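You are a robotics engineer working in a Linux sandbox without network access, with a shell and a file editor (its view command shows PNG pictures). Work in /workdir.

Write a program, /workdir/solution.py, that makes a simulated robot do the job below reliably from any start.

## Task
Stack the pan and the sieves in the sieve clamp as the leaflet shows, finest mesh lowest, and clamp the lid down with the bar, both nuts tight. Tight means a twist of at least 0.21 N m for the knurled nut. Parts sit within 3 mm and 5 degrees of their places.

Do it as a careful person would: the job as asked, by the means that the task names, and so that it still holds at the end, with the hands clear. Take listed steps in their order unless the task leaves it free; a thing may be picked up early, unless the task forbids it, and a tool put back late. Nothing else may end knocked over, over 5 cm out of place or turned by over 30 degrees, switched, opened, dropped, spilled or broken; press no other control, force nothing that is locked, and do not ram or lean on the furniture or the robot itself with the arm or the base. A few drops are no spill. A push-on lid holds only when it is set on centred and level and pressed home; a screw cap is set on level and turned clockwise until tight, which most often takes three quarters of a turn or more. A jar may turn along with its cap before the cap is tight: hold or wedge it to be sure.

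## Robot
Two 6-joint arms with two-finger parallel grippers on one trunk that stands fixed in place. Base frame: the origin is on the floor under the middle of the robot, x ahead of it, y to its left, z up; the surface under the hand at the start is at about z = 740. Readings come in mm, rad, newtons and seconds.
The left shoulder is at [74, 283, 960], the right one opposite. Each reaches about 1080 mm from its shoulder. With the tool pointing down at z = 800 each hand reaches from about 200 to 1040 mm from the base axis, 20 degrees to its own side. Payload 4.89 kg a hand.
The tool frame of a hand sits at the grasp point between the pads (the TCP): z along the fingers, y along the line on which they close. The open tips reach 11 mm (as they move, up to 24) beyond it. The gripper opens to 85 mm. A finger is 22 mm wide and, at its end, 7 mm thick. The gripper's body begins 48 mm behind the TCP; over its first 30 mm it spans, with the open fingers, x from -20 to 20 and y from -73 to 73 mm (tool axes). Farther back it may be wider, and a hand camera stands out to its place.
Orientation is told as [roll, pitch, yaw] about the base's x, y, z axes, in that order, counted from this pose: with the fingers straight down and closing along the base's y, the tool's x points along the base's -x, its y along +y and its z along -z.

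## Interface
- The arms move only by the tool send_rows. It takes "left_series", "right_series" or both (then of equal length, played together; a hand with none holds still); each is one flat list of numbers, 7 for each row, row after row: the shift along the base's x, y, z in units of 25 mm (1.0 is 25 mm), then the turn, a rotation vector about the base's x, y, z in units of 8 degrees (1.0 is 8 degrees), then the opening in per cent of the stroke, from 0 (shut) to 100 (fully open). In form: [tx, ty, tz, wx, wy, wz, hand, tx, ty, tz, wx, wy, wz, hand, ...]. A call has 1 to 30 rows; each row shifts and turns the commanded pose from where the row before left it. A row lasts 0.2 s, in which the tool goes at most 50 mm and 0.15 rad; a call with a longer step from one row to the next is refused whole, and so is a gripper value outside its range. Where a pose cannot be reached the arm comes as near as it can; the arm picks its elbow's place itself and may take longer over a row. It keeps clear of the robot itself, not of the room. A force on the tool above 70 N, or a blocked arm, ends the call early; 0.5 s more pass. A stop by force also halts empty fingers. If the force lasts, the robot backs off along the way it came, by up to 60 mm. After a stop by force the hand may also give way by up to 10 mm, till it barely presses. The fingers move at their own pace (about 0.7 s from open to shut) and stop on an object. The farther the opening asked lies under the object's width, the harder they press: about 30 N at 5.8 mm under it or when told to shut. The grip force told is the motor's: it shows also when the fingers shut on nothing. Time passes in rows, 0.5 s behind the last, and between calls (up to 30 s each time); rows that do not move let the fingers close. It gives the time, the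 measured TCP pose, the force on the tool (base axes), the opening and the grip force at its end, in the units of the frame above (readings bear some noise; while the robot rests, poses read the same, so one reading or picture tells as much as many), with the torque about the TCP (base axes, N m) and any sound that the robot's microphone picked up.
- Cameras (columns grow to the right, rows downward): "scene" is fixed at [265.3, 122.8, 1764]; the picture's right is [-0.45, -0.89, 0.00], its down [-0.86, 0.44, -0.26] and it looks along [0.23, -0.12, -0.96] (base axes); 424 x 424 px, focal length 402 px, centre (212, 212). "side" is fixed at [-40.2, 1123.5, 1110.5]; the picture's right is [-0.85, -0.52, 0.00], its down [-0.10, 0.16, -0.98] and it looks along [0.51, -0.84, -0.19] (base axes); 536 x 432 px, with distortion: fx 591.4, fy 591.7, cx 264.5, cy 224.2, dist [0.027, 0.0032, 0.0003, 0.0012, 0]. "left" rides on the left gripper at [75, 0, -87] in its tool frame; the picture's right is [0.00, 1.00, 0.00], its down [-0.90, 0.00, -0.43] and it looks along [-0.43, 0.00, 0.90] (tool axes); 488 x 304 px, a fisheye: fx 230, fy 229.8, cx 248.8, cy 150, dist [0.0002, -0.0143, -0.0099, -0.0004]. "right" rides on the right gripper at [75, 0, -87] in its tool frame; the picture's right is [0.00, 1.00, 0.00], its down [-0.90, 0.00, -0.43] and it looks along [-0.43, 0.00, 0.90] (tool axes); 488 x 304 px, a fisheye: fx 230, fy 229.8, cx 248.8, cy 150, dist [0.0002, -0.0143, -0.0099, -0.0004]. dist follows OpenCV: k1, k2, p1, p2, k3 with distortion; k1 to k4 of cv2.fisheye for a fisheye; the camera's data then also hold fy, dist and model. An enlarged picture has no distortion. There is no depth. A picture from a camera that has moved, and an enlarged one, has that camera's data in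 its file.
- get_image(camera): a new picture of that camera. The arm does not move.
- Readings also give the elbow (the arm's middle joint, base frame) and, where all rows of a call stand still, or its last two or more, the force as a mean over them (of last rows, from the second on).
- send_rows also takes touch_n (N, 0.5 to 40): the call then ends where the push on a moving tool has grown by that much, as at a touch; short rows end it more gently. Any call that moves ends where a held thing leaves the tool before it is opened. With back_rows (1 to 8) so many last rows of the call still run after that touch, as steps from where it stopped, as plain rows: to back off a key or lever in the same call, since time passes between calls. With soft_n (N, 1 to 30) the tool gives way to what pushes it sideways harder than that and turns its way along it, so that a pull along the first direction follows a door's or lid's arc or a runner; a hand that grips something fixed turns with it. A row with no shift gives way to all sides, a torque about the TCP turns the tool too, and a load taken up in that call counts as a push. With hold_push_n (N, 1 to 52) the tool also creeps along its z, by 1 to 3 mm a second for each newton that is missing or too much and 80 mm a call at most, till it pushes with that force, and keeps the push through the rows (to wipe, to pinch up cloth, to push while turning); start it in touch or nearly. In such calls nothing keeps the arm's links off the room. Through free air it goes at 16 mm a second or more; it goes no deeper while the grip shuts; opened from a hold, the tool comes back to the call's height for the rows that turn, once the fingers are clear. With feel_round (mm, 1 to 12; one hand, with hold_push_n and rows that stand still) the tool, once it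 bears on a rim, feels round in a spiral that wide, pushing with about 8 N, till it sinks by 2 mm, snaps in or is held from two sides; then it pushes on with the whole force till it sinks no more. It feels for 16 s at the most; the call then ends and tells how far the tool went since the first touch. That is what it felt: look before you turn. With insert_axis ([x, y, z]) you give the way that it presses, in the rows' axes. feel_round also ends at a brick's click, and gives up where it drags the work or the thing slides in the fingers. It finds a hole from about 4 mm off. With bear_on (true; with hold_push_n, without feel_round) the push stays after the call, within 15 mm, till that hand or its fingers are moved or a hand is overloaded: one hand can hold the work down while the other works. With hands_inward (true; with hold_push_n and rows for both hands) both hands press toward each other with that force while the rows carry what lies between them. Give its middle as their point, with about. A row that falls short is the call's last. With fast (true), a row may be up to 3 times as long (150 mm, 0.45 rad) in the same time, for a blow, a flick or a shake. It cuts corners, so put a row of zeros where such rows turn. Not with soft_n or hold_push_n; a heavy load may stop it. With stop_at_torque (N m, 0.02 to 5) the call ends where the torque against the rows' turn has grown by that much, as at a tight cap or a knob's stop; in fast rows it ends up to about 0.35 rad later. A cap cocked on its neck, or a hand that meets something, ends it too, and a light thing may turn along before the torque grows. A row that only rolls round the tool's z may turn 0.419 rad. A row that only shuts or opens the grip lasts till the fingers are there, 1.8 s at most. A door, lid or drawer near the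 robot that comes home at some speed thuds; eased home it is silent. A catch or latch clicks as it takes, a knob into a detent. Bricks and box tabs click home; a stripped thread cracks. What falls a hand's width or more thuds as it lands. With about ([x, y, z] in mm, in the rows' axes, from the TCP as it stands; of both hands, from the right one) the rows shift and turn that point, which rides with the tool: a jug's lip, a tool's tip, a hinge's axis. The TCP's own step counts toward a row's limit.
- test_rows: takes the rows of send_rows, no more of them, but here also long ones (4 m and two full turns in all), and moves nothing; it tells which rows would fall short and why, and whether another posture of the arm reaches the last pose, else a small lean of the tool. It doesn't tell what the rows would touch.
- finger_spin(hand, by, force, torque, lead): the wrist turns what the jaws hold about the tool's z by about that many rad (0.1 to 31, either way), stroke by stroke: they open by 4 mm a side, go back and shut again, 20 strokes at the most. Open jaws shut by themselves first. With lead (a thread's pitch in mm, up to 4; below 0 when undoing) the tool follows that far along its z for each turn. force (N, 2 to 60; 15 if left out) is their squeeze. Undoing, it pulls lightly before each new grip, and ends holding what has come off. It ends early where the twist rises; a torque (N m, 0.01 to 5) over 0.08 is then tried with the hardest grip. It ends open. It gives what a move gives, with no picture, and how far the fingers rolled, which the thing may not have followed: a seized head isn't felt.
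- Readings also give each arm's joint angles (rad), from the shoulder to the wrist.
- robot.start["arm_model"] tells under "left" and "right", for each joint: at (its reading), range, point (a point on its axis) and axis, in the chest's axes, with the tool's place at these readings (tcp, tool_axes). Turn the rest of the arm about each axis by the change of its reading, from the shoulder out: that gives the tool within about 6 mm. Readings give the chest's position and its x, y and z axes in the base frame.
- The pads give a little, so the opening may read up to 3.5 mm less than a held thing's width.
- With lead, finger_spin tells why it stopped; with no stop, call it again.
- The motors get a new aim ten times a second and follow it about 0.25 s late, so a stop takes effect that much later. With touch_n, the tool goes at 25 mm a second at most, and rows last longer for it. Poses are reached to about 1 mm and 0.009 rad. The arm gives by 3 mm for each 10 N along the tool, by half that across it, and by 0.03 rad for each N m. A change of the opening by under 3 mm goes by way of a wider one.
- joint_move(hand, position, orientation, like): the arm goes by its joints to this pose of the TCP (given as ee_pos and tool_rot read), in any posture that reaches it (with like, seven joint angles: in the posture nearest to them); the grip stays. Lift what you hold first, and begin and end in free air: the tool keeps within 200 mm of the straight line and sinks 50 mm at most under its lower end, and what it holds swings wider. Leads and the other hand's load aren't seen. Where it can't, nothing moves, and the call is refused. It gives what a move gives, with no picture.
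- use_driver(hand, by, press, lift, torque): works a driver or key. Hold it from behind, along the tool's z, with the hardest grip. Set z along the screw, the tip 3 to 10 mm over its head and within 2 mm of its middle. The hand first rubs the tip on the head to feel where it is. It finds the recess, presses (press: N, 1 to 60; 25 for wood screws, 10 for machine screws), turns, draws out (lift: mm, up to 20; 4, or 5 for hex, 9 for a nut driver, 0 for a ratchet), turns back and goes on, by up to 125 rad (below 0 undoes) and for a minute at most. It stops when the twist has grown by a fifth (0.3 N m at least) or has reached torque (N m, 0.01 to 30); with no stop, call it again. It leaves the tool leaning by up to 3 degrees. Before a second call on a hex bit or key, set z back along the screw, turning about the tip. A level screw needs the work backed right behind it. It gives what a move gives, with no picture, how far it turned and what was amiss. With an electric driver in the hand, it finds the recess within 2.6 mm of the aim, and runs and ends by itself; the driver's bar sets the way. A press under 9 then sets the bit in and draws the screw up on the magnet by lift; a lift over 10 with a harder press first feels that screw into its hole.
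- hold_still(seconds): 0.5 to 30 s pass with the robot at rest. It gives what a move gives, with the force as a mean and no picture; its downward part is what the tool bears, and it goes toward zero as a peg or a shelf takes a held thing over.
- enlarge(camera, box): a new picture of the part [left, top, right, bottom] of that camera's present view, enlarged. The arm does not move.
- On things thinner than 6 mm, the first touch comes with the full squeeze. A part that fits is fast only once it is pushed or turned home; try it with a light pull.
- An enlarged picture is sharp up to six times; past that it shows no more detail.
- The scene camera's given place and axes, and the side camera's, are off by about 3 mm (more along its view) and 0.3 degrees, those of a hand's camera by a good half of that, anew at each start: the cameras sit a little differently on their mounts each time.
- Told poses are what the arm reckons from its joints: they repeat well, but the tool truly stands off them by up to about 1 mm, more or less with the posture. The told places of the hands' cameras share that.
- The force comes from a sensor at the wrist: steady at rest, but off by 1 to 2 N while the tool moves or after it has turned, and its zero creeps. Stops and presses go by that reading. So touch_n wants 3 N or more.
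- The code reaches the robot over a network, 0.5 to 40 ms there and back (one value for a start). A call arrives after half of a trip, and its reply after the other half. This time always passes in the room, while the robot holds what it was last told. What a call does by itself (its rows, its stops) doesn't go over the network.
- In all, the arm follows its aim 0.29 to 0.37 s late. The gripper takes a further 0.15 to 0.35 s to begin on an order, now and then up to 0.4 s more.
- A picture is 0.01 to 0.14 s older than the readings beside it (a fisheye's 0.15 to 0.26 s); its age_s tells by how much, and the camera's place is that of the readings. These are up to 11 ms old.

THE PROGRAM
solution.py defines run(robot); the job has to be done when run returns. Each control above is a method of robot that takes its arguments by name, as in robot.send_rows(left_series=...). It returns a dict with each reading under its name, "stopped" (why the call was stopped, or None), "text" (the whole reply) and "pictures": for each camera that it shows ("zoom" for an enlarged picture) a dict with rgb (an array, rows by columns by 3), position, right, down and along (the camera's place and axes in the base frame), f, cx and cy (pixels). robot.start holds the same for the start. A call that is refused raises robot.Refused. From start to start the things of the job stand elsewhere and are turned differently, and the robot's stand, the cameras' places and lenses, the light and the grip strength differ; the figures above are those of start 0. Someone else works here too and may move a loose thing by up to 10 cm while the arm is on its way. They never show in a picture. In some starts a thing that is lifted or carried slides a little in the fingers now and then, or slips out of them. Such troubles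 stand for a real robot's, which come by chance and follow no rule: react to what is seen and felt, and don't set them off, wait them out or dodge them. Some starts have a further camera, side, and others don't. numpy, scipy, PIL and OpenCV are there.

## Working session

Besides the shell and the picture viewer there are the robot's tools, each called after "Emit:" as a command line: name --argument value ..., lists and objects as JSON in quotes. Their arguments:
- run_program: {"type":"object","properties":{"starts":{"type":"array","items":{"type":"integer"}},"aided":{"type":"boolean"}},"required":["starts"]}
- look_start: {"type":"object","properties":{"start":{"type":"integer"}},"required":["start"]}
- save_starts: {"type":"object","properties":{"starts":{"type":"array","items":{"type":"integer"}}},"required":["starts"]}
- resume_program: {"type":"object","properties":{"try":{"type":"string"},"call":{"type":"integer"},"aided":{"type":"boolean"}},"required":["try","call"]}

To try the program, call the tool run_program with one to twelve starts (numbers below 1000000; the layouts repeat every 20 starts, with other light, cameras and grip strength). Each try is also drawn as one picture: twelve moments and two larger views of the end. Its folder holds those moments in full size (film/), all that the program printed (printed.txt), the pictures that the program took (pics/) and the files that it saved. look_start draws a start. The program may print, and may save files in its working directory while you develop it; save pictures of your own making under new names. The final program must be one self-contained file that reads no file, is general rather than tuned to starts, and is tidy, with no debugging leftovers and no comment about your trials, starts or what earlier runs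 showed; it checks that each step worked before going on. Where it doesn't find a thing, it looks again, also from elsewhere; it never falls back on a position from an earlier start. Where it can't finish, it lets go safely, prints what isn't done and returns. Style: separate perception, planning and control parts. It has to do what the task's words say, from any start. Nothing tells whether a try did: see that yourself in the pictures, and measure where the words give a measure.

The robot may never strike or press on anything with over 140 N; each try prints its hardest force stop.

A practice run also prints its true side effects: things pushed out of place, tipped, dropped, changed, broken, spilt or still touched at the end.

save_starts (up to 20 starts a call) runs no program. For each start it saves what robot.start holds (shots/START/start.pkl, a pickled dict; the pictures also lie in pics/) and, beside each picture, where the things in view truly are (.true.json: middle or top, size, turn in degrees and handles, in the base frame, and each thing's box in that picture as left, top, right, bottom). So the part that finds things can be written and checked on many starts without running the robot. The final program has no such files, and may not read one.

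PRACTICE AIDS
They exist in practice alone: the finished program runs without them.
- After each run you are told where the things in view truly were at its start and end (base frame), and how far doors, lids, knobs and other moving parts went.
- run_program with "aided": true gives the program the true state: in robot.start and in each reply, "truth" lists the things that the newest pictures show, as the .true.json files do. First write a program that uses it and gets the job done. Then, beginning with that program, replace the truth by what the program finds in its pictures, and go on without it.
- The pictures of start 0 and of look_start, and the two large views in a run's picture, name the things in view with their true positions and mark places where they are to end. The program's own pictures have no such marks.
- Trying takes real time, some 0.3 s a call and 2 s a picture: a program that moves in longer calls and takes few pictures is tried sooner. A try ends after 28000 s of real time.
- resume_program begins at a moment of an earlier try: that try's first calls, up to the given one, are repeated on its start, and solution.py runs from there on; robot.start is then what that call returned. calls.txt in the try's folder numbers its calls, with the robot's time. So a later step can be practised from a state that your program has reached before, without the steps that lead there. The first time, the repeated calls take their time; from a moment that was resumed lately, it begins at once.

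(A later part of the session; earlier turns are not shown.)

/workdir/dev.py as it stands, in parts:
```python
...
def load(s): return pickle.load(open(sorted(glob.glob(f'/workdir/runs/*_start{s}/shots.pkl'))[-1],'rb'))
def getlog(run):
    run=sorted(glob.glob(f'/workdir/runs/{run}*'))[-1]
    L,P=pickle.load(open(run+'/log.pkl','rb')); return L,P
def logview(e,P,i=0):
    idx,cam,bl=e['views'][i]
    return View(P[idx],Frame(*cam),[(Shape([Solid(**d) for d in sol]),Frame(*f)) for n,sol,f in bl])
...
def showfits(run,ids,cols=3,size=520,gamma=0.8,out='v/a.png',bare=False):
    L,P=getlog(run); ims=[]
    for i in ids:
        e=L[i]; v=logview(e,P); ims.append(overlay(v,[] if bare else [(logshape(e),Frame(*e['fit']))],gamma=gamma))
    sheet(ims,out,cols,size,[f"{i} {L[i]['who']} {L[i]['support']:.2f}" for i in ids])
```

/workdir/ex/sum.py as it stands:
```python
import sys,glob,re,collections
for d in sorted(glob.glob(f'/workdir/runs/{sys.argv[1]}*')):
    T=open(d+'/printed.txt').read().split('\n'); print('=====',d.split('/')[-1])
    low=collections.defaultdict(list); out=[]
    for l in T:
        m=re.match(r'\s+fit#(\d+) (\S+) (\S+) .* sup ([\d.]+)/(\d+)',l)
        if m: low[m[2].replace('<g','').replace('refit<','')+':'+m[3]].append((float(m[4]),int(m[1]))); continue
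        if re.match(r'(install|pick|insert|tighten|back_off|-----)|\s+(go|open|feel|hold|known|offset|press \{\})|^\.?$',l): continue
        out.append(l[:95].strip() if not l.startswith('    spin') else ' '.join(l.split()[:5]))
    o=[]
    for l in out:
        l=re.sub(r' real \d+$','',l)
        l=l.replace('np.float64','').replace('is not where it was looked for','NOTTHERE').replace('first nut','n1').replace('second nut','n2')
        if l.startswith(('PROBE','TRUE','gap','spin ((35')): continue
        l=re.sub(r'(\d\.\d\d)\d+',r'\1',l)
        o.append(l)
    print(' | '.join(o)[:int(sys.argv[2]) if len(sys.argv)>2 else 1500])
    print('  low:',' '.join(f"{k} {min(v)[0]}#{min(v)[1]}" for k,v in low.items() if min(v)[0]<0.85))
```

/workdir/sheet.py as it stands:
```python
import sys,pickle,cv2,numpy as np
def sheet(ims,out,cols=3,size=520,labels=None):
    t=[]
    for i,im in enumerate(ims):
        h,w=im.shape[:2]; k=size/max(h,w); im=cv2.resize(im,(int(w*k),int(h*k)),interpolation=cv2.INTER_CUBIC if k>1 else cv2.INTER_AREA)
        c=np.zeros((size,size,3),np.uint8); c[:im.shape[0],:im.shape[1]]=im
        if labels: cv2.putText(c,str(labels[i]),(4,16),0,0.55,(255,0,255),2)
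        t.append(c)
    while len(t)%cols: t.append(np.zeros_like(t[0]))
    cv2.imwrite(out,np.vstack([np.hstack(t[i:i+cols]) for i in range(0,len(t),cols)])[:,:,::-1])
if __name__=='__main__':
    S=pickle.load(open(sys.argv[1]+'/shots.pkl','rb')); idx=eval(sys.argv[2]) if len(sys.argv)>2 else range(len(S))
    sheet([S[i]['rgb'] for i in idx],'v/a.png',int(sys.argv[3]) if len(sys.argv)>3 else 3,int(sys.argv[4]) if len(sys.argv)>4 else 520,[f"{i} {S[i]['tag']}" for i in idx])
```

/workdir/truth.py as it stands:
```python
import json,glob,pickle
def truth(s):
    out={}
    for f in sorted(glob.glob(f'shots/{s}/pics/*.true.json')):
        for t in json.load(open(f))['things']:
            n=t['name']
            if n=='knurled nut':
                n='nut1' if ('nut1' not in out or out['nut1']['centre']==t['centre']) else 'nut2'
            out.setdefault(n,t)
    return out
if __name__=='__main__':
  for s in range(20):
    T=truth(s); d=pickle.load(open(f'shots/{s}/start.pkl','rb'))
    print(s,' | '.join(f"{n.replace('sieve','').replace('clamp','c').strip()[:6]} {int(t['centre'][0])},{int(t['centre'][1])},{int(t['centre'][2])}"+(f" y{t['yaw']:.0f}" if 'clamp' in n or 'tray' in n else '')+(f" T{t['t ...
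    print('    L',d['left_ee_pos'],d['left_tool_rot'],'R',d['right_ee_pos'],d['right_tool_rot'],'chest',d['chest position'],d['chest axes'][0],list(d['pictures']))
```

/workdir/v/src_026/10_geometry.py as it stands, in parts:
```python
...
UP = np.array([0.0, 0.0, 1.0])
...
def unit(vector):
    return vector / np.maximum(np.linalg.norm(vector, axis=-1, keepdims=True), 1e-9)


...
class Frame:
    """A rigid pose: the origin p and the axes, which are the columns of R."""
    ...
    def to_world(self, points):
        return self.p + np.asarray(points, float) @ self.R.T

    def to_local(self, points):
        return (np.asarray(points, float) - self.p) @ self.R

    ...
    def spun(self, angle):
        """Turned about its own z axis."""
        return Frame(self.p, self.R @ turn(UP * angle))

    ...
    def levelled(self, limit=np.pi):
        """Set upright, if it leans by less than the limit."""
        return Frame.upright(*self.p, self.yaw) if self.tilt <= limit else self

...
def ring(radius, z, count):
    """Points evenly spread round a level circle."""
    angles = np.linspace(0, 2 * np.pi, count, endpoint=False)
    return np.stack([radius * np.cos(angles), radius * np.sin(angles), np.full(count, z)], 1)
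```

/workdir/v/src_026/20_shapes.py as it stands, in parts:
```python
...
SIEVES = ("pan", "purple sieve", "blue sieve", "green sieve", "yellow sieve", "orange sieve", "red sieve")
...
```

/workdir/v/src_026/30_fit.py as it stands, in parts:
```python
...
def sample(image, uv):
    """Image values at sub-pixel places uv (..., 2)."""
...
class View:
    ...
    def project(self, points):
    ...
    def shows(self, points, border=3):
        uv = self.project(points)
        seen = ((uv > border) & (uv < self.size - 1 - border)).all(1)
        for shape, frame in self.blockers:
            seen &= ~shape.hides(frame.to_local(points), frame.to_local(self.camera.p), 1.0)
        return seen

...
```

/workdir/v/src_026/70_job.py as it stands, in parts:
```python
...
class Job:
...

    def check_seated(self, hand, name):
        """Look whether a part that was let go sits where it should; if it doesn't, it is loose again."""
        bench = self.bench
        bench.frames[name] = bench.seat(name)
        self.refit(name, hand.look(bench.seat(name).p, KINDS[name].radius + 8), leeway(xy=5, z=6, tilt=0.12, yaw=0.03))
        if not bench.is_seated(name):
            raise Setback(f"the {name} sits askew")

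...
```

Emit:
run_program --starts '[206,201,207,208,209,210]'

```text
start 206: the program ran to its end; ended at 1106 s after 340 calls; force stops 0; side effects: none; picture: runs/027_start206/film.png
truly, at the start (base frame, mm): sieve clamp middle [690.0, 62.0, 843.0], turned -90.0 degrees; sieve pan middle [695.0, -174.0, 758.0], turned -90.0 degrees; purple sieve middle [823.0, 65.0, 754.0], turned -92.0 degrees; blue sieve middle [587.0, 376.0, 758.0], turned -90.0 degrees; green sieve middle [696.0, -274.0, 758.0], turned 94.0 degrees; yellow sieve middle [696.0, 265.0, 758.0], turned -90.0 degrees; orange sieve middle [803.0, 378.0, 758.0], turned -90.0 degrees; red sieve middle [378.0, 194.0, 754.0], turned 102.0 degrees; sieve lid middle [695.0, 377.0, 761.0], turned -90.0 degrees; clamp bar middle [540.0, 39.0, 746.0], turned -134.0 degrees; knurled nut middle [811.0, -363.0, 750.0], turned -157.0 degrees; knurled nut middle [871.0, -284.0, 751.0], turned 61.0 degrees; sieve tray middle [696.0, 321.0, 745.0], turned -90.0 degrees; sieve clamp tray middle [695.0, -230.0, 746.0], turned -90.0 degrees
truly, at the end (base frame, mm): sieve clamp middle [689.0, 61.0, 843.0], turned -90.0 degrees; sieve pan middle [689.0, 61.0, 772.0], turned -91.0 degrees; purple sieve middle [689.0, 61.0, 794.0], turned -91.0 degrees; blue sieve middle [689.0, 61.0, 816.0], turned -92.0 degrees; green sieve middle [689.0, 61.0, 838.0], turned 88.0 degrees; yellow sieve middle [689.0, 60.0, 860.0], turned -90.0 degrees; orange sieve middle [689.0, 61.0, 882.0], turned -91.0 degrees; red sieve middle [689.0, 60.0, 904.0], turned 90.0 degrees; sieve lid middle [689.0, 61.0, 929.0], turned -135.0 degrees; clamp bar middle [688.0, 62.0, 927.0], turned 90.0 degrees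; knurled nut middle [689.0, -1.0, 941.0], turned -71.0 degrees; knurled nut middle [690.0, 123.0, 941.0], turned 44.0 degrees
 90 tilt 0.1 F[0.2, -0.9, 0.9] w 45.5 t 1105.5   err [-0.1 -0.1  0. ]
Done.
END real 1525 cpu 126
                                                                                                                                                                                                                                                                                                                                                                                                                                                                                                                                                                                                                                                                                                                                                                                                                                                                                                                                                                                                                                                                                                                                                                                                                                                                                                                                                                                                                                                                                                                                                                                                                                                                                                                                                                                                                                                                                                                                                                                                                                                                                                                                                                                                                                                               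                                                                                                                                                                                                                                 .

start 201: the program ran to its end; ended at 1189 s after 361 calls; force stops 0; side effects: none; picture: runs/027_start201/film.png
truly, at the start (base frame, mm): sieve clamp middle [536.0, -152.0, 843.0], turned -31.0 degrees; sieve pan middle [741.0, -110.0, 754.0], turned -18.0 degrees; purple sieve middle [862.0, -61.0, 754.0], turned 168.0 degrees; blue sieve middle [545.0, 264.0, 756.0], turned 66.0 degrees; green sieve middle [749.0, -328.0, 758.0], turned -117.0 degrees; yellow sieve middle [669.0, 135.0, 758.0], turned 179.0 degrees; orange sieve middle [819.0, 147.0, 758.0], turned 32.0 degrees; red sieve middle [517.0, 103.0, 754.0], turned -159.0 degrees; sieve lid middle [624.0, -4.0, 757.0], turned -177.0 degrees; clamp bar middle [838.0, -521.0, 753.0], turned 10.0 degrees; knurled nut middle [841.0, -365.0, 752.0], turned 177.0 degrees; knurled nut middle [921.0, -453.0, 751.0], turned 58.0 degrees; sieve tray middle [745.0, 170.0, 745.0], turned -90.0 degrees; sieve clamp tray middle [745.0, -380.0, 746.0], turned -90.0 degrees
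truly, at the end (base frame, mm): sieve clamp middle [536.0, -152.0, 843.0], turned -30.0 degrees; sieve pan middle [536.0, -152.0, 772.0], turned -30.0 degrees; purple sieve middle [536.0, -152.0, 794.0], turned 150.0 degrees; blue sieve middle [536.0, -152.0, 816.0], turned 149.0 degrees; green sieve middle [537.0, -152.0, 838.0], turned -30.0 degrees; yellow sieve middle [537.0, -152.0, 860.0], turned 150.0 degrees; orange sieve middle [536.0, -152.0, 882.0], turned -32.0 degrees; red sieve middle [536.0, -152.0, 904.0], turned 149.0 degrees; sieve lid middle [535.0, -153.0, 929.0], turned 152.0 degrees; clamp bar middle [535.0, -152.0, 927.0], turned -30.0 degrees; knurled nut middle [589.0, -183.0, 941.0], turned -158.0 degrees; knurled nut middle [482.0, -121.0, 941.0], turned -9.0 degrees
 90 tilt 0.1 F[0.4, 1.3, -1.3] w 44.5 t 1189.4   err [ 0.4  0.1 -0.4]
Done.
END real 1786 cpu 104
                                                                                                                                                                                                                                                                                                                                                                                                                                                                                                                                                                                                                                                                                                                                                                                                                                                                                                                                                                                                                                                                                                                                                                                                                                                                                                                                                                                                                                                                                                                                                     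                                                                                                                                                                                                                                                                                                                                                                                                                                                                                                                                                                                                                                                                                                                                                                                                                                                                                                                                           .

start 207: the program ran to its end; ended at 1275 s after 386 calls; force stops 0; side effects: none; picture: runs/027_start207/film.png
truly, at the start (base frame, mm): sieve clamp middle [662.0, -91.0, 843.0], turned -171.0 degrees; sieve pan middle [665.0, -269.0, 758.0], turned 149.0 degrees; purple sieve middle [806.0, 149.0, 758.0], turned 171.0 degrees; blue sieve middle [645.0, 275.0, 758.0], turned 116.0 degrees; green sieve middle [440.0, -112.0, 754.0], turned 73.0 degrees; yellow sieve middle [695.0, 164.0, 758.0], turned -90.0 degrees; orange sieve middle [775.0, 303.0, 758.0], turned -17.0 degrees; red sieve middle [587.0, 164.0, 758.0], turned -90.0 degrees; sieve lid middle [394.0, 239.0, 757.0], turned -167.0 degrees; clamp bar middle [867.0, -483.0, 746.0], turned 173.0 degrees; knurled nut middle [571.0, -411.0, 752.0], turned 171.0 degrees; knurled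 nut middle [908.0, -342.0, 748.0], turned 60.0 degrees; sieve clamp tray middle [695.0, -330.0, 746.0], turned -90.0 degrees; sieve tray middle [695.0, 220.0, 745.0], turned -90.0 degrees; sieve stack leaflet middle [973.0, -63.0, 873.0], turned -90.0 degrees
truly, at the end (base frame, mm): sieve clamp middle [662.0, -91.0, 843.0], turned -171.0 degrees; sieve pan middle [662.0, -91.0, 772.0], turned -172.0 degrees; purple sieve middle [662.0, -92.0, 794.0], turned -173.0 degrees; blue sieve middle [662.0, -92.0, 816.0], turned 9.0 degrees; green sieve middle [662.0, -92.0, 838.0], turned 8.0 degrees; yellow sieve middle [663.0, -92.0, 860.0], turned -173.0 degrees; orange sieve middle [662.0, -91.0, 882.0], turned 8.0 degrees; red sieve middle [662.0, -91.0, 904.0], turned -171.0 degrees; sieve lid middle [662.0, -92.0, 929.0], turned 156.0 degrees; clamp bar middle [662.0, -92.0, 927.0], turned -171.0 degrees; knurled nut middle [601.0, -101.0, 941.0], turned 145.0 degrees; knurled nut middle [723.0, -81.0, 941.0], turned 95.0 degrees
aw 90 tilt 0.2 F[-0.5, -0.4, -0.7] w 45.6 t 1275.1   err [1.  0.6 0.8]
Done.
END real 1808 cpu 93
                                                                                                                                                                                                                                                                                                                                                                                                                                                                                                                                                                                                                                                                                                                                                                                                                                                                                                                                                                                                                                                                                                                                                                                                                                                                                            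                                                                                                                                                                                                                                                                                                                                                                                                                                                                                                                                                                                                                                                                                                                                                                                                                                                                                                                                                                                                                                                                                                                                                                                                    .

start 208: the program ran to its end; ended at 1062 s after 320 calls; force stops 0; side effects: none; picture: runs/027_start208/film.png
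truly, at the start (base frame, mm): sieve clamp middle [599.0, -47.0, 843.0], turned -141.0 degrees; sieve pan middle [721.0, -326.0, 758.0], turned -13.0 degrees; purple sieve middle [782.0, 69.0, 756.0], turned 60.0 degrees; blue sieve middle [561.0, 276.0, 758.0], turned -88.0 degrees; green sieve middle [771.0, -138.0, 754.0], turned -112.0 degrees; yellow sieve middle [793.0, 187.0, 758.0], turned -2.0 degrees; orange sieve middle [777.0, 283.0, 758.0], turned -88.0 degrees; red sieve middle [546.0, 164.0, 758.0], turned -112.0 degrees; sieve lid middle [664.0, 223.0, 761.0], turned -114.0 degrees; clamp bar middle [587.0, -354.0, 757.0], turned -74.0 degrees; knurled nut middle [679.0, -187.0, 748.0], turned -115.0 degrees; knurled nut middle [817.0, -418.0, 752.0], turned 143.0 degrees; sieve tray middle [671.0, 224.0, 745.0], turned -88.0 degrees; sieve clamp tray middle [675.0, -335.0, 746.0], turned -91.0 degrees
truly, at the end (base frame, mm): sieve clamp middle [599.0, -47.0, 843.0], turned -141.0 degrees; sieve pan middle [600.0, -47.0, 772.0], turned 38.0 degrees; purple sieve middle [600.0, -47.0, 794.0], turned 40.0 degrees; blue sieve middle [599.0, -48.0, 816.0], turned -141.0 degrees; green sieve middle [599.0, -47.0, 838.0], turned -141.0 degrees; yellow sieve middle [599.0, -48.0, 860.0], turned -140.0 degrees; orange sieve middle [599.0, -48.0, 882.0], turned -140.0 degrees; red sieve middle [599.0, -47.0, 904.0], turned -142.0 degrees; sieve lid middle [600.0, -48.0, 929.0], turned -120.0 degrees; clamp bar middle [599.0, -48.0, 927.0], turned 39.0 degrees; knurled nut middle [647.0, -8.0, 941.0], turned -146.0 degrees; knurled nut middle [551.0, -86.0, 941.0], turned 107.0 degrees
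 90 tilt 0.2 F[0.3, 1.1, -0.4] w 44.3 t 1061.6   err [ 1.   0.4 -0.2]
Done.
END real 1541 cpu 105
                                                                                                                                                                                                                                                                                                                                                                                                                                                                                                                                                                                                                                                                                                                                                                                                                                                                                                                                                                                                                                                                                                                                                                                                                                                                                                                                                                                                                                                                                                                                                                                                                                                                                                                                                                                                                                                                                                                                                                                                                                                                                                                                                                                                                                                                                                                                                                                              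                                                                                                  .

start 209: the program ran to its end; ended at 946 s after 287 calls; force stops 0; side effects: none; picture: runs/027_start209/film.png
truly, at the start (base frame, mm): sieve clamp middle [532.0, 52.0, 843.0], turned 56.0 degrees; sieve pan middle [765.0, -180.0, 758.0], turned 127.0 degrees; purple sieve middle [813.0, 242.0, 758.0], turned 154.0 degrees; blue sieve middle [630.0, 391.0, 758.0], turned 66.0 degrees; green sieve middle [762.0, -300.0, 758.0], turned -36.0 degrees; yellow sieve middle [695.0, 264.0, 758.0], turned -90.0 degrees; orange sieve middle [809.0, 393.0, 758.0], turned -131.0 degrees; red sieve middle [587.0, 264.0, 758.0], turned -90.0 degrees; sieve lid middle [452.0, 347.0, 757.0], turned -80.0 degrees; clamp bar middle [533.0, -292.0, 757.0], turned -24.0 degrees; knurled nut middle [734.0, -396.0, 748.0], turned 106.0 degrees; knurled nut middle [816.0, -44.0, 748.0], turned 46.0 degrees; sieve tray middle [695.0, 320.0, 745.0], turned -90.0 degrees; sieve clamp tray middle [695.0, -230.0, 746.0], turned -90.0 degrees
truly, at the end (base frame, mm): sieve clamp middle [532.0, 52.0, 843.0], turned 56.0 degrees; sieve pan middle [532.0, 52.0, 772.0], turned -123.0 degrees; purple sieve middle [532.0, 51.0, 794.0], turned 58.0 degrees; blue sieve middle [532.0, 51.0, 816.0], turned -123.0 degrees; green sieve middle [532.0, 51.0, 838.0], turned 55.0 degrees; yellow sieve middle [531.0, 51.0, 860.0], turned -125.0 degrees; orange sieve middle [531.0, 52.0, 882.0], turned -125.0 degrees; red sieve middle [531.0, 52.0, 904.0], turned -123.0 degrees; sieve lid middle [532.0, 52.0, 929.0], turned -115.0 degrees; clamp bar middle [532.0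, 52.0, 927.0], turned 56.0 degrees; knurled nut middle [567.0, 103.0, 941.0], turned -152.0 degrees; knurled nut middle [497.0, 1.0, 941.0], turned -15.0 degrees
] yaw 90 tilt 0.1 F[0.7, -0.1, 0.1] w 43.9 t 945.6   err [0.  0.4 0.4]
Done.
END real 1237 cpu 92
                                                                                                                                                                                                                                                                                                                                                                                                                                                                                                                                                                                                                                                                                                                                                                                                                                                                                                                                                                                                                                                                                                                                                                                                                                                                                                                                                                                                                                                                                                                                                                                                                                                                                                                                                                                                                                                                                                                                                                                                                                                                                                                                                                                                                           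                                                                                                                                                                                                                                                                     .

start 210: the program ran to its end; ended at 1029 s after 324 calls; force stops 0; side effects: none; picture: runs/027_start210/film.png
truly, at the start (base frame, mm): sieve clamp middle [775.0, -6.0, 843.0], turned 72.0 degrees; sieve pan middle [544.0, -36.0, 754.0], turned 82.0 degrees; purple sieve middle [725.0, 205.0, 758.0], turned 11.0 degrees; blue sieve middle [554.0, 356.0, 758.0], turned -94.0 degrees; green sieve middle [717.0, -218.0, 758.0], turned -55.0 degrees; yellow sieve middle [522.0, 67.0, 754.0], turned -96.0 degrees; orange sieve middle [787.0, 339.0, 758.0], turned 40.0 degrees; red sieve middle [547.0, 244.0, 758.0], turned -94.0 degrees; sieve lid middle [662.0, 349.0, 761.0], turned -94.0 degrees; clamp bar middle [615.0, -332.0, 750.0], turned 26.0 degrees; knurled nut middle [417.0, -304.0, 748.0], turned 146.0 degrees; knurled nut middle [828.0, -202.0, 752.0], turned -164.0 degrees; sieve clamp tray middle [695.0, -280.0, 746.0], turned -90.0 degrees; sieve tray middle [658.0, 293.0, 745.0], turned -94.0 degrees; sieve stack leaflet middle [975.0, -15.0, 873.0], turned -90.0 degrees
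truly, at the end (base frame, mm): sieve clamp middle [775.0, -6.0, 843.0], turned 72.0 degrees; sieve pan middle [775.0, -6.0, 772.0], turned 71.0 degrees; purple sieve middle [775.0, -5.0, 794.0], turned -108.0 degrees; blue sieve middle [774.0, -6.0, 816.0], turned -110.0 degrees; green sieve middle [775.0, -6.0, 838.0], turned -109.0 degrees; yellow sieve middle [775.0, -5.0, 860.0], turned -110.0 degrees; orange sieve middle [775.0, -6.0, 882.0], turned 71.0 degrees; red sieve middle [775.0, -6.0, 904.0], turned -109.0 degrees; sieve lid middle [775.0, -6.0, 929.0], turned -113.0 degrees; clamp bar middle [775.0, -7.0, 927.0], turned -108.0 degrees; knurled nut middle [794.0, 53.0, 941.0], turned 175.0 degrees; knurled nut middle [755.0, -65.0, 941.0], turned 151.0 degrees
-90 tilt 0.3 F[2.7, -1.7, 2.1] w 44.0 t 1029.3   err [ 0.1 -0.8  0.9]
Done.
END real 1323 cpu 100
                                                                                                                                                                                                                                                                                                                                                                                                                                                                                                                                                                                                                                                                                                                                                                                                                                                                                                                                                                                                                                                                                                                                                                                                                                                                                                                                                                                                                                                                                                                                                                        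                                                                                                                                                                                                                                                                                                                                                                                                                                                                                                                                                                                                                                                                                                                                                                                                                                                                                                                        .
```

```bash
cd /workdir; python3 ex/sum.py 027 1300
```

```text
===== 027_start201
survey | set_aside right | spin (35.18,) (35.18, False) r | n2: the fingers did not get down round the n2 | set_aside right | spin (35.18,) (35.18, False) r | spin ((3.86), 0.25) (3.50, True) | twist 0.4 False (0.4, -0.04, 69, None, 25.0) | twist 0.4 False (0.37, 0.03, 68, None, 24.9) | twist 0.35 False (0.35, 0.08, 68, None, 24.2) | twist 0.3 True (0.29, -0.17, 20, 'stopped in row 11 (right hand): the torque grew by the am | spin ((4.71), 0.25) (2.95, True) | twist 0.4 False (0.38, 0.11, 68, None, 24.5) | twist 0.4 True (0.34, -0.15, 29, 'stopped in row 14 (right hand): the torque grew by the am | spin ((2.01), 0.25) (0.14, True) | twist 0.4 False (0.36, -0.05, 68, None, 25.0) | twist 0.4 False (0.35, 0.02, 69, None, 25.3) | twist 0.35 True (0.31, -0.09, 21, 'stopped in row 11 (right hand): the torque grew by the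 a | spin ((1.35), 0.25) (0.45, True) | twist 0.4 False (0.43, 0.36, 68, None, 24.2) | twist 0.4 False (0.44, 0.28, 68, None, 24.7) | twist 0.35 False (0.39, 0.11, 68, None, 24.6) | twist 0.3 True (0.25, -0.19, 9, 'stopped in row 6 (right hand): the torque grew by the amou | Done. | END real 1786 cpu 104 | 
  low: check_clamp:CLAMP+ 0.78#81 sight<sight_seat:SIEVE 0.83#17
===== 027_start206
survey | purple sieve: no grasp of the purple sieve was found | purple sieve: no grasp of the purple sieve was found | press {'feel_round': 2.5} l [687.4  62.4 950.2] yaw -90 tilt 1.4 F[6.8, -1.8, -3.1] w 30.1 | set_aside right | spin (35.18,) (35.18, False) r | set_aside right | spin (35.18,) (35.18, False) r | spin ((6.57), 0.25) (3.68, True) | twist 0.4 True (0.36, -0.13, 8, 'stopped in row 4 (right hand): the torque grew by the amou | spin ((6.50), 0.25) (1.72, True) | twist 0.4 True (0.39, -0.26, 28, 'stopped in row 13 (right hand): the torque grew by the am | spin ((2.36), 0.25) (0.0, True) | twist 0.4 True (0.45, -0.21, 8, 'stopped in row 5 (right hand): the torque grew by the amou | spin ((4.16), 0.25) (0.08, True) | twist 0.4 True (0.33, -0.11, 0, 'stopped in row 3 (right hand): the torque grew by the amou | Done. | END real 1525 cpu 126 | 
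  low: check_clamp:CLAMP+ 0.82#102 inspect:BAR 0.75#77 measure_hold:BAR 0.83#82 sight<check_clamp:ROD_TIP_IN_BAR 0.77#103
===== 027_start207
survey | spin (35.18,) (35.18, False) r | spin (35.18,) (35.18, False) r | spin ((9.04), 0.25) (3.29, True) | twist 0.4 False (0.33, 0.04, 68, None, 19.7) | twist 0.4 False (0.49, 0.07, 68, None, 20.2) | twist 0.35 False (0.4, -0.02, 68, None, 19.9) | twist 0.3 False (0.34, -0.04, 69, None, 19.5) | n2: the n2 is not tight on the bar | spin ((-0.27), 0.25) (0.0, False) | twist 0.4 False (0.42, 0.03, 69, None, 19.9) | twist 0.4 False (0.36, -0.07, 69, None, 20.3) | twist 0.35 False (0.33, -0.03, 69, None, 20.0) | twist 0.3 True (0.27, -0.16, 14, 'stopped in row 8 (right hand): the torque grew by the amo | spin ((8.94), 0.25) (2.46, True) | twist 0.4 False (0.42, 0.01, 68, None, 19.9) | twist 0.4 False (0.44, 0.02, 68, None, 18.7) | twist 0.35 False (0.33, 0.08, 68, None, 19.6) | twist 0.3 False (0.31, 0.09, 68, None, 19.9) | n1: the n1 is not tight on the bar | spin ((8.73), 0.25) (0.15, True) | twist 0.4 False (0.39, 0.08, 68, None, 19.2) | twist 0.4 False (0.38, 0.03, 69, None, 19.9) | twist 0.35 False (0.33, 0.08, 69, None, 20.1) | twist 0.3 True (0.23, -0.16, 58, 'stopped in row 28 (right hand): the torque grew by the am | spin ((0.34), 0.25) (0.0, True) | twist 0.4 False (0.43, -0.07, 69, None, 19.9) | twist 0.4 False (0.37, -0.02, 69, None, 19.2) | twist 0.35 False (0.36, -0.
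  low: check_clamp:CLAMP+ 0.83#55 sight<sight_seat:CLAMP 0.84#9
===== 027_start208
survey | pan: the pan NOTTHERE | survey | spin (35.18,) (35.18, False) r | spin (35.18,) (35.18, False) r | spin ((8.63), 0.25) (3.29, True) | twist 0.4 False (0.36, 0.07, 68, None, 23.7) | twist 0.4 False (0.33, 0.03, 68, None, 23.5) | twist 0.35 True (0.23, -0.09, 25, 'stopped in row 13 (right hand): the torque grew by the a | spin ((7.94), 0.25) (2.98, True) | twist 0.4 True (0.39, -0.16, 31, 'stopped in row 16 (right hand): the torque grew by the am | spin ((5.03), 0.25) (0.12, True) | twist 0.4 False (0.36, 0.15, 69, None, 23.5) | twist 0.4 True (0.37, -0.08, 27, 'stopped in row 13 (right hand): the torque grew by the am | spin ((4.64), 0.25) (0.12, True) | twist 0.4 False (0.43, 0.3, 68, None, 23.1) | twist 0.4 False (0.41, 0.2, 68, None, 24.1) | twist 0.35 True (0.39, -0.07, 12, 'stopped in row 7 (right hand): the torque grew by the am | Done. | END real 1541 cpu 105 | 
  low: hover:SIEVE 0.18#4 sight<check_clamp:ROD_TIP_IN_BAR 0.39#82
===== 027_start209
survey | spin (35.18,) (35.18, False) r | spin (35.18,) (35.18, False) r | spin ((6.69), 0.25) (3.56, True) | twist 0.4 True (0.41, 0.01, 7, 'stopped in row 4 (right hand): the torque grew by the amoun | spin ((7.86), 0.25) (1.76, True) | twist 0.4 True (0.42, -0.39, 50, 'stopped in row 24 (right hand): the torque grew by the am | spin ((4.56), 0.25) (0.0, True) | twist 0.4 True (0.5, -0.2, 8, 'stopped in row 5 (right hand): the torque grew by the amount | spin ((4.47), 0.25) (0.0, True) | twist 0.4 True (0.4, -0.25, 28, 'stopped in row 13 (right hand): the torque grew by the amo | Done. | END real 1237 cpu 92 | 
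  low: check_clamp:CLAMP+ 0.7#22 sight<sight_seat:SIEVE 0.81#57 inspect:LID 0.8#59 inspect:BAR 0.84#67
===== 027_start210
survey | bar: the fingers did not get down round the bar | drag bar | set_aside right | spin (35.18,) (35.18, False) l | spin (35.18,) (35.18, False) r | spin ((6.35), 0.25) (3.64, True) | twist 0.4 True (0.41, -0.03, 6, 'stopped in row 4 (right hand): the torque grew by the amou | spin ((5.69), 0.25) (1.81, True) | twist 0.4 True (0.37, -0.29, 25, 'stopped in row 12 (left hand): the torque grew by the amo | spin ((2.79), 0.25) (0.0, True) | twist 0.4 True (0.35, -0.21, 1, 'stopped in row 2 (left hand): the torque grew by the amoun | spin ((3.00), 0.25) (0.0, True) | twist 0.4 True (0.45, -0.3, 8, 'stopped in row 4 (left hand): the torque grew by the amount | Done. | END real 1323 cpu 100 | 
  low: check_clamp:CLAMP+ 0.79#73 sight<sight_seat:SIEVE 0.81#17 inspect:BAR 0.84#70 sight<check_clamp:ROD_TIP_IN_BAR 0.81#93 sight<sight_seat:ROD_TIP_IN_BAR 0.83#95
```

```bash
cd /workdir && awk '/^tighten/{f=1} f' runs/027_start207/printed.txt | grep -E "tighten|gap|spin|twist|fit#|nut" | sed 's/np.float64//g' | cut -c1-150; echo; grep -n -A28 "pick purple" runs/027_start206/printed.txt | cut -c1-160 | head -48
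```

```text
tighten second nut real 980
  fit#92 find_nut<g NUT p[ 601.4 -101.1  950.3] d[-0.   0.2 -3.4] tilt 0.0 yaw 9.3 sup 1.00/125 0.1s
  gap 0.3
    spin ((9.046605819892735), 0.25) (3.299, True) r [ 601.1 -101.1  960.2] yaw 24 tilt 0.5 F[-0.2, 0.1, -1.0] w 45.6 t 812.9 the twist at the wrist r
    twist 0.4 False (0.33, 0.04, 68, None, 19.7)
    twist 0.4 False (0.49, 0.07, 68, None, 20.2)
    twist 0.35 False (0.4, -0.02, 68, None, 19.9)
    twist 0.3 False (0.34, -0.04, 69, None, 19.5)
  fit#93 find_nut<g NUT p[ 602.  -101.6  948. ] d[ 0.6 -0.4 -5.6] tilt 0.0 yaw 9.3 sup 0.99/125 0.2s
  gap -2.0
second nut: the second nut is not tight on the bar
tighten second nut real 1172
  fit#94 find_nut<g NUT p[ 601.9 -101.2  948.4] d[ 0.4  0.1 -5.2] tilt 0.0 yaw 9.3 sup 1.00/125 0.2s
  gap -1.6
    spin ((-0.2771954162170364), 0.25) (0.0, False) r [ 602.1 -101.4  957.7] yaw 9 tilt 0.1 F[-0.4, 0.0, 0.2] w 40.5 t 882.2  
    twist 0.4 False (0.42, 0.03, 69, None, 19.9)
    twist 0.4 False (0.36, -0.07, 69, None, 20.3)
    twist 0.35 False (0.33, -0.03, 69, None, 20.0)
    twist 0.3 True (0.27, -0.16, 14, 'stopped in row 8 (right hand): the torque grew by the amount asked; the commanded pose is now the measured one',
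  fit#95 find_nut<g NUT p[ 601.2 -100.8  949.4] d[-0.2  0.4 -4.3] tilt 0.0 yaw 9.3 sup 1.00/125 0.1s
  gap -0.6
tighten first nut real 1276
  fit#96 find_nut<g NUT p[723.7 -81.9 950.3] d[-0.1 -0.6 -3.4] tilt 0.0 yaw 9.3 sup 1.00/125 0.1s
  gap 0.3
    spin ((8.941286019896893), 0.25) (2.461, True) r [723.4 -82.  959.6] yaw 15 tilt 0.2 F[0.5, 0.0, -0.1] w 45.1 t 968.7 the twist at the wrist rose 
    twist 0.4 False (0.42, 0.01, 68, None, 19.9)
    twist 0.4 False (0.44, 0.02, 68, None, 18.7)
    twist 0.35 False (0.33, 0.08, 68, None, 19.6)
    twist 0.3 False (0.31, 0.09, 68, None, 19.9)
  fit#97 find_nut<g NUT p[724.1 -82.  949.5] d[ 0.3 -0.8 -4.1] tilt 0.0 yaw 9.3 sup 1.00/125 0.1s
  gap -0.5
first nut: the first nut is not tight on the bar
tighten first nut real 1431
  fit#98 find_nut<g NUT p[723.7 -81.9 950.2] d[-0.1 -0.7 -3.4] tilt 0.0 yaw 9.3 sup 1.00/125 0.1s
  gap 0.2
    spin ((8.737568796621414), 0.25) (0.157, True) r [723.  -82.  959.6] yaw -2 tilt 0.3 F[-0.1, 0.1, 0.6] w 45.1 t 1052.9 the twist at the wrist rose
    twist 0.4 False (0.39, 0.08, 68, None, 19.2)
    twist 0.4 False (0.38, 0.03, 69, None, 19.9)
    twist 0.35 False (0.33, 0.08, 69, None, 20.1)
    twist 0.3 True (0.23, -0.16, 58, 'stopped in row 28 (right hand): the torque grew by the amount asked; the commanded pose is now the measured one'
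  fit#99 find_nut<g NUT p[723.9 -81.8 949.9] d[ 0.1 -0.5 -3.8] tilt 0.0 yaw 9.3 sup 1.00/125 0.1s
  gap -0.1
tighten second nut real 1561
  fit#100 find_nut<g NUT p[ 601.9 -101.   948.6] d[ 0.5  0.2 -5.1] tilt 0.0 yaw 9.3 sup 1.00/125 0.2s
  gap -1.4
    spin ((0.3475437410525079), 0.25) (0.0, True) r [ 602.2 -101.   958.9] yaw 8 tilt 0.1 F[0.8, 0.3, -0.6] w 44.3 t 1137.0 the twist at the wrist ros
    twist 0.4 False (0.43, -0.07, 69, None, 19.9)
    twist 0.4 False (0.37, -0.02, 69, None, 19.2)
    twist 0.35 False (0.36, -0.04, 69, None, 19.9)
    twist 0.3 True (0.28, -0.13, 15, 'stopped in row 8 (right hand): the torque grew by the amount asked; the commanded pose is now the measured one',
  fit#101 find_nut<g NUT p[ 601.3 -101.   949.5] d[-0.1  0.2 -4.2] tilt 0.0 yaw 9.3 sup 1.00/125 0.2s
  gap -0.5
tighten first nut real 1670
  fit#102 find_nut<g NUT p[723.7 -81.8 950. ] d[-0.1 -0.5 -3.6] tilt 0.0 yaw 9.3 sup 1.00/125 0.3s
  gap 0.0
    spin ((7.593439444146599), 0.25) (0.803, True) r [723.1 -81.7 959.8] yaw -38 tilt 0.5 F[0.5, -0.5, 1.0] w 45.6 t 1212.1 the twist at the wrist ros
    twist 0.4 False (0.35, 0.1, 68, None, 19.4)
    twist 0.4 False (0.37, 0.1, 69, None, 19.6)
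    twist 0.35 False (0.31, 0.12, 68, None, 19.4)
    twist 0.3 True (0.31, -0.06, 3, 'stopped in row 3 (right hand): the torque grew by the amount asked; the commanded pose is now the measured one', 
  fit#103 find_nut<g NUT p[723.9 -81.1 949.4] d[ 0.1  0.1 -4.3] tilt 0.0 yaw 9.3 sup 1.00/125 0.2s
  gap -0.6

40:pick purple sieve real 73
41-    go 3 r [791.8   2.6 870. ] yaw 64 tilt 0.3 F[0.0, -0.7, 0.7] w 85.1 t 71.1   err [-0.1 -0.5  0. ]
42-    open 85.0 r [791.8   2.6 870. ] yaw 64 tilt 0.3 F[0.0, -0.7, 0.7] w 85.1 t 71.1  
43-  fit#11 inspect SIEVE p[823.8  65.7 766.9] d[ 1.3 -0.4 -3.1] tilt 0.7 yaw -0.0 sup 0.96/202 4.4s
44-    open 85 r [791.8   2.6 870. ] yaw 64 tilt 0.3 F[0.0, -0.7, 0.7] w 85.1 t 71.1  
45-    go 3 r [823.9  64.9 807.4] yaw 12 tilt 0.4 F[-0.7, 1.1, -0.8] w 85.1 t 79.1   err [ 0.1 -0.8 -0. ]
46-  fit#12 refit<hover SIEVE p[823.6  65.  766.9] d[-0.1 -0.7 -0. ] tilt 0.1 yaw 62.0 sup 0.99/195 0.2s
47-    open 85 r [823.9  64.9 807.4] yaw 12 tilt 0.4 F[-0.7, 1.1, -0.8] w 85.1 t 79.1  
48-    go 3 r [823.7  65.2 807.4] yaw 38 tilt 0.0 F[-0.4, 0.0, -0.2] w 85.1 t 83.5   err [ 0.1  0.2 -0. ]
49-  fit#13 refit<hover SIEVE p[823.6  65.1 766.9] d[-0.1  0.1 -0. ] tilt 0.2 yaw 88.0 sup 0.98/195 0.4s
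50-    open 85 r [823.7  65.2 807.4] yaw 38 tilt 0.0 F[-0.4, 0.0, -0.2] w 85.1 t 83.5  
51-    go 3 r [823.7  65.3 807.4] yaw 5 tilt 0.0 F[-0.4, 1.0, -1.1] w 85.1 t 88.1   err [0.1 0.2 0. ]
52-  fit#14 refit<hover SIEVE p[823.6  65.  766.9] d[ 0.  -0.1  0.1] tilt 0.1 yaw 55.0 sup 0.98/195 0.5s
53-    open 85 r [823.7  65.3 807.4] yaw 5 tilt 0.0 F[-0.4, 1.0, -1.1] w 85.1 t 88.1  
54-    go 3 r [823.7  65.3 807.4] yaw 38 tilt 0.0 F[-0.5, -0.1, -0.1] w 85.1 t 92.7   err [ 0.1  0.3 -0. ]
55-  fit#15 refit<hover SIEVE p[823.6  65.2 766.9] d[-0.   0.1  0. ] tilt 0.2 yaw 88.0 sup 0.98/196 0.2s
56-purple sieve: no grasp of the purple sieve was found
57-back_off real 99
58-    go 1 r [823.8  65.5 832.2] yaw 38 tilt 0.0 F[-0.1, -0.4, -0.7] w 85.1 t 95.0   err [ 0.1  0.2 -0.2]
59-install purple sieve real 100
60:pick purple sieve real 100
61-    go 3 r [792.4   1.6 867.1] yaw 64 tilt 0.2 F[-0.1, -0.7, 0.5] w 85.1 t 99.1   err [-0.5 -0.6  0.2]
62-    open 85.0 r [792.4   1.6 867.1] yaw 64 tilt 0.2 F[-0.1, -0.7, 0.5] w 85.1 t 99.1  
63-  fit#16 inspect SIEVE p[823.9  65.6 766.8] d[ 0.3  0.4 -0.1] tilt 0.6 yaw 55.0 sup 0.94/202 3.6s
64-    open 85 r [792.4   1.6 867.1] yaw 64 tilt 0.2 F[-0.1, -0.7, 0.5] w 85.1 t 99.1  
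65-    go 3 r [824.1  65.8 808.1] yaw 128 tilt 0.2 F[0.4, -2.8, 1.6] w 85.1 t 107.8   err [0.2 0.2 0.8]
66-  fit#17 refit<hover SIEVE p[823.8  65.5 766.9] d[-0.1 -0.1  0.1] tilt 1.6 yaw 88.0 sup 0.96/195 0.2s
67-    open 85 r [824.1  65.8 808.1] yaw 128 tilt 0.2 F[0.4, -2.8, 1.6] w 85.1 t 107.8  
68-    go 3 r [824.4  66.1 807.4] yaw -21 tilt 1.6 F[-0.8, 2.3, -1.5] w 85.1 t 115.8   err [-0.6  0.8 -0.5]
69-  fit#18 refit<hover SIEVE p[823.7  65.  767.2] d[-0.2 -0.3 -0.2] tilt 0.1 yaw 109.0 sup 0.98/195 0.2s
70-    open 85 r [824.4  66.1 807.4] yaw -21 tilt 1.6 F[-0.8, 2.3, -1.5] w 85.1 t 115.8  
71-    go 3 r [823.4  65.  807.4] yaw 39 tilt 0.2 F[-0.1, 0.2, 0.0] w 85.1 t 121.1   err [-0.3 -0.  -0.3]
72-  fit#19 refit<hover SIEVE p[823.6  65.4 767.1] d[-0.1  0.4 -0.1] tilt 0.2 yaw 89.0 sup 0.97/196 0.2s
73-    open 85 r [823.4  65.  807.4] yaw 39 tilt 0.2 F[-0.1, 0.2, 0.0] w 85.1 t 121.1  
74-    go 3 r [823.2  64.9 807.9] yaw -174 tilt 0.3 F[0.3, -3.2, 1.9] w 85.1 t 128.9   err [-0.4 -0.5  0.3]
75-  fit#20 refit<hover SIEVE p[823.2  65.1 767.1] d[-0.5 -0.3  0. ] tilt 0.1 yaw 56.0 sup 0.99/195 0.2s
76-purple sieve: no grasp of the purple sieve was found
77-back_off real 126
78-    go 1 r [823.3  65.1 832.9] yaw -174 tilt 0.3 F[0.7, -3.1, 1.3] w 85.1 t 131.2   err [0.1 0.2 0. ]
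79-install purple sieve real 127
80:pick purple sieve real 127
81-    go 3 r [793.1   2.2 866.6] yaw 64 tilt 0.2 F[0.1, -1.0, 0.2] w 85.1 t 138.0   err [ 0.6 -0.  -0.5]
82-    open 85.0 r [793.1   2.2 866.6] yaw 64 tilt 0.2 F[0.1, -1.0, 0.2] w 85.1 t 138.0  
83-  fit#21 inspect SIEVE p[823.6  65.5 766.9] d[ 0.4  0.4 -0.2] tilt 0.6 yaw 89.0 sup 0.94/202 5.4s
84-    open 85 r [793.1   2.2 866.6] yaw 64 tilt 0.2 F[0.1, -1.0, 0.2] w 85.1 t 138.0  
85-    go 3 r [822.8  64.9 807.8] yaw -41 tilt 0.2 F[-1.1, 3.1, -1.7] w 85.1 t 148.1   err [-0.8 -0.6  0.4]
86-  fit#22 refit<hover SIEVE p[823.6  64.9 766.9] d[ 0.1 -0.6  0.1] tilt 0.2 yaw 89.0 sup 0.99/195 0.2s
87-    go 1 r [823.6  65.3 797.1] yaw -41 tilt 0.3 F[-1.1, 3.3, -1.9] w 85.1 t 150.0   err [-0.   0.4 -0.3]
```

```bash
cd /workdir && python3 - <<'E'
exec(open('dev.py').read())
showfits('027_start206',[12,13,14,18,20,22],size=400,bare=True,gamma=0.6)
E
```

```text
(no output)
```

View /workdir/v/a.png

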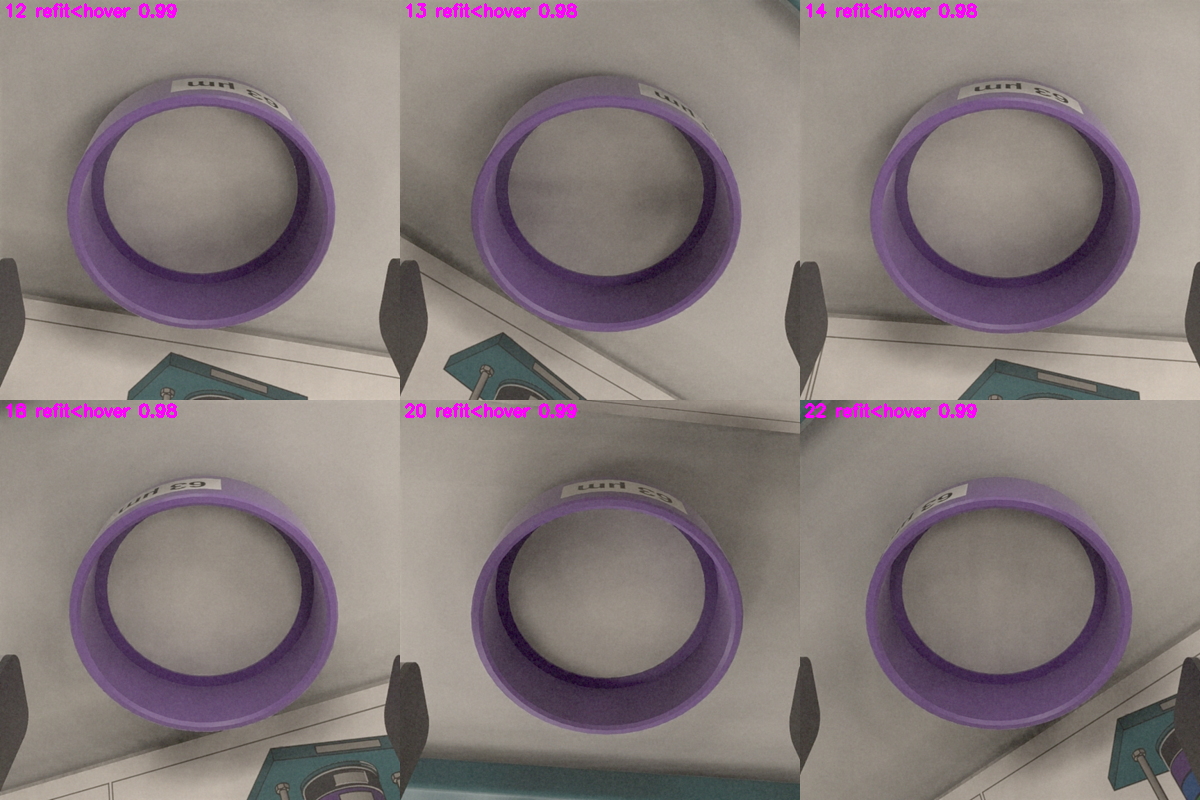

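```bash
cd /workdir && cat > ex/l1.py <<'E'
exec(open('dev.py').read())
import re
D=[]
for d in sorted(glob.glob('runs/0[12]*/log.pkl')):
    run=d.split('/')[1]; s=int(run.split('start')[1])
    if int(run[:3])<17: continue
    try: L,P=getlog(run)
    except Exception: continue
    T=truth(s%20)
    for i,e in enumerate(L):
        if e['shape']!='SIEVE' or e['support']<0.85 or not any(w in e['who'] for w in('hover','inspect','check_seated')): continue
        f=Frame(*e['fit'])
        if f.tilt>0.3: continue
        yaw=None
        if 'check_seated' in e['who']:
            c=T['sieve clamp']; lv=int(round((f.p[2]-786)/22))
            if np.hypot(*(f.p[:2]-c['centre'][:2]))<5 and 0<=lv<7: yaw=c['yaw']; name=SIEVES[lv]
        else:
            for n,t in T.items():
                if t['size'][0]==76 and 'lid' not in n and np.hypot(*(f.p[:2]-t['centre'][:2]))<3: yaw=t['yaw']; name=n.replace('sieve pan','pan')
        if yaw is None: continue
        try: view=logview(e,P)
        except Exception: continue
        f=f.levelled(1.5*DEG); f=f.spun(yaw*DEG-f.yaw)
        spokes=ring(1.0,0.0,360)
        wall=f.to_world([38.2*spokes-UP*depth for depth in (2,6,7.5,10,12.5,15,16,19.5)])
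        facing=(spokes*unit(f.to_local(view.camera.p)*[1,1,0]-38*spokes)).sum(1)
        weight=np.clip(facing-0.2,0,0.5)*view.shows(wall[0])*view.shows(wall[-1])
        if weight.sum()<15: continue
        D.append(dict(run=run,i=i,who=e['who'],name=name,weight=weight,tone=sample(view.tone,view.project(wall))))
pickle.dump(D,open('v/labels.pkl','wb')); print(len(D))
E
time python3 ex/l1.py
cat > ex/l2.py <<'E'
import pickle,numpy as np,collections
DEG=np.pi/180
def wrap(a,p): return (a+p/2)%p-p/2
D=pickle.load(open('v/labels.pkl','rb'))
angles,yaws=np.arange(360)*DEG,np.arange(-90,90)*DEG
labelled=np.abs(wrap(angles-yaws[:,None]-np.pi/2,np.pi))<26*DEG
def old(t):
    w=t.min(2); return np.sort(w[1:-1],0)[-2]-w[[0,-1]].min(0)
def sat(t):
    w=t.min(2)-0.5*t.max(2); w=2*w; return np.sort(w[1:-1],0)[-2]-w[[0,-1]].min(0)
def sat2(t):
    w=t.min(2)-0.6*t.max(2); w=2*w; return np.sort(w[1:-1],0)[-2]-w[[0,-1]].mean(0)
def old2(t):
    w=t.min(2); return np.sort(w[1:-1],0)[-2]-w[[0,-1]].mean(0)
inl=np.abs(wrap(angles-np.pi/2,np.pi))<21*DEG; outl=np.abs(wrap(angles-np.pi/2,np.pi))>32*DEG
if __name__=='__main__':
  for fn in (old,old2,sat,sat2):
    A=collections.defaultdict(lambda:([],[]))
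    for d in D:
        c=fn(d['tone']); v=d['weight']>0.3
        if (v&inl).sum()>8: A[d['name']][0].append(np.median(c[v&inl]))
        if (v&outl).sum()>8: A[d['name']][1].append(np.percentile(c[v&outl],80))
    print(fn.__name__,' | '.join(f"{n[:3]} in {np.percentile(a,1):.2f}/{np.median(a):.2f} out {np.median(b):.2f}/{np.percentile(b,99):.2f}" for n,(a,b) in A.items()))
E
python3 ex/l2.py
```

```text
960
old pan in 0.44/0.86 out 0.04/0.12 | pur in 0.17/0.67 out 0.03/0.17 | blu in 0.41/0.80 out 0.03/0.09 | gre in 0.40/0.72 out 0.04/0.06 | yel in 0.23/0.89 out 0.05/0.09 | ora in 0.71/1.00 out 0.05/0.11 | red in 0.45/0.81 out 0.05/0.15
old2 pan in 0.39/0.81 out 0.01/0.06 | pur in 0.15/0.64 out 0.02/0.07 | blu in 0.40/0.74 out -0.00/0.03 | gre in 0.37/0.67 out -0.00/0.04 | yel in 0.19/0.80 out -0.03/0.03 | ora in 0.61/0.95 out -0.00/0.08 | red in 0.40/0.76 out 0.00/0.09
sat pan in 0.43/0.85 out 0.04/0.24 | pur in 0.19/0.92 out 0.05/0.10 | blu in 0.74/1.41 out 0.06/0.11 | gre in 0.54/1.10 out 0.06/0.09 | yel in 0.59/1.80 out 0.10/0.24 | ora in 1.37/1.94 out 0.15/0.24 | red in 0.83/1.50 out 0.08/0.27
sat2 pan in 0.30/0.63 out 0.02/0.13 | pur in 0.11/0.76 out -0.01/0.05 | blu in 0.68/1.22 out -0.05/0.01 | gre in 0.41/0.92 out -0.04/0.04 | yel in 0.50/1.64 out -0.10/-0.01 | ora in 1.15/1.71 out -0.02/0.15 | red in 0.76/1.37 out -0.03/0.17
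real	0m31.995s
user	0m22.127s
sys	0m2.593s
```

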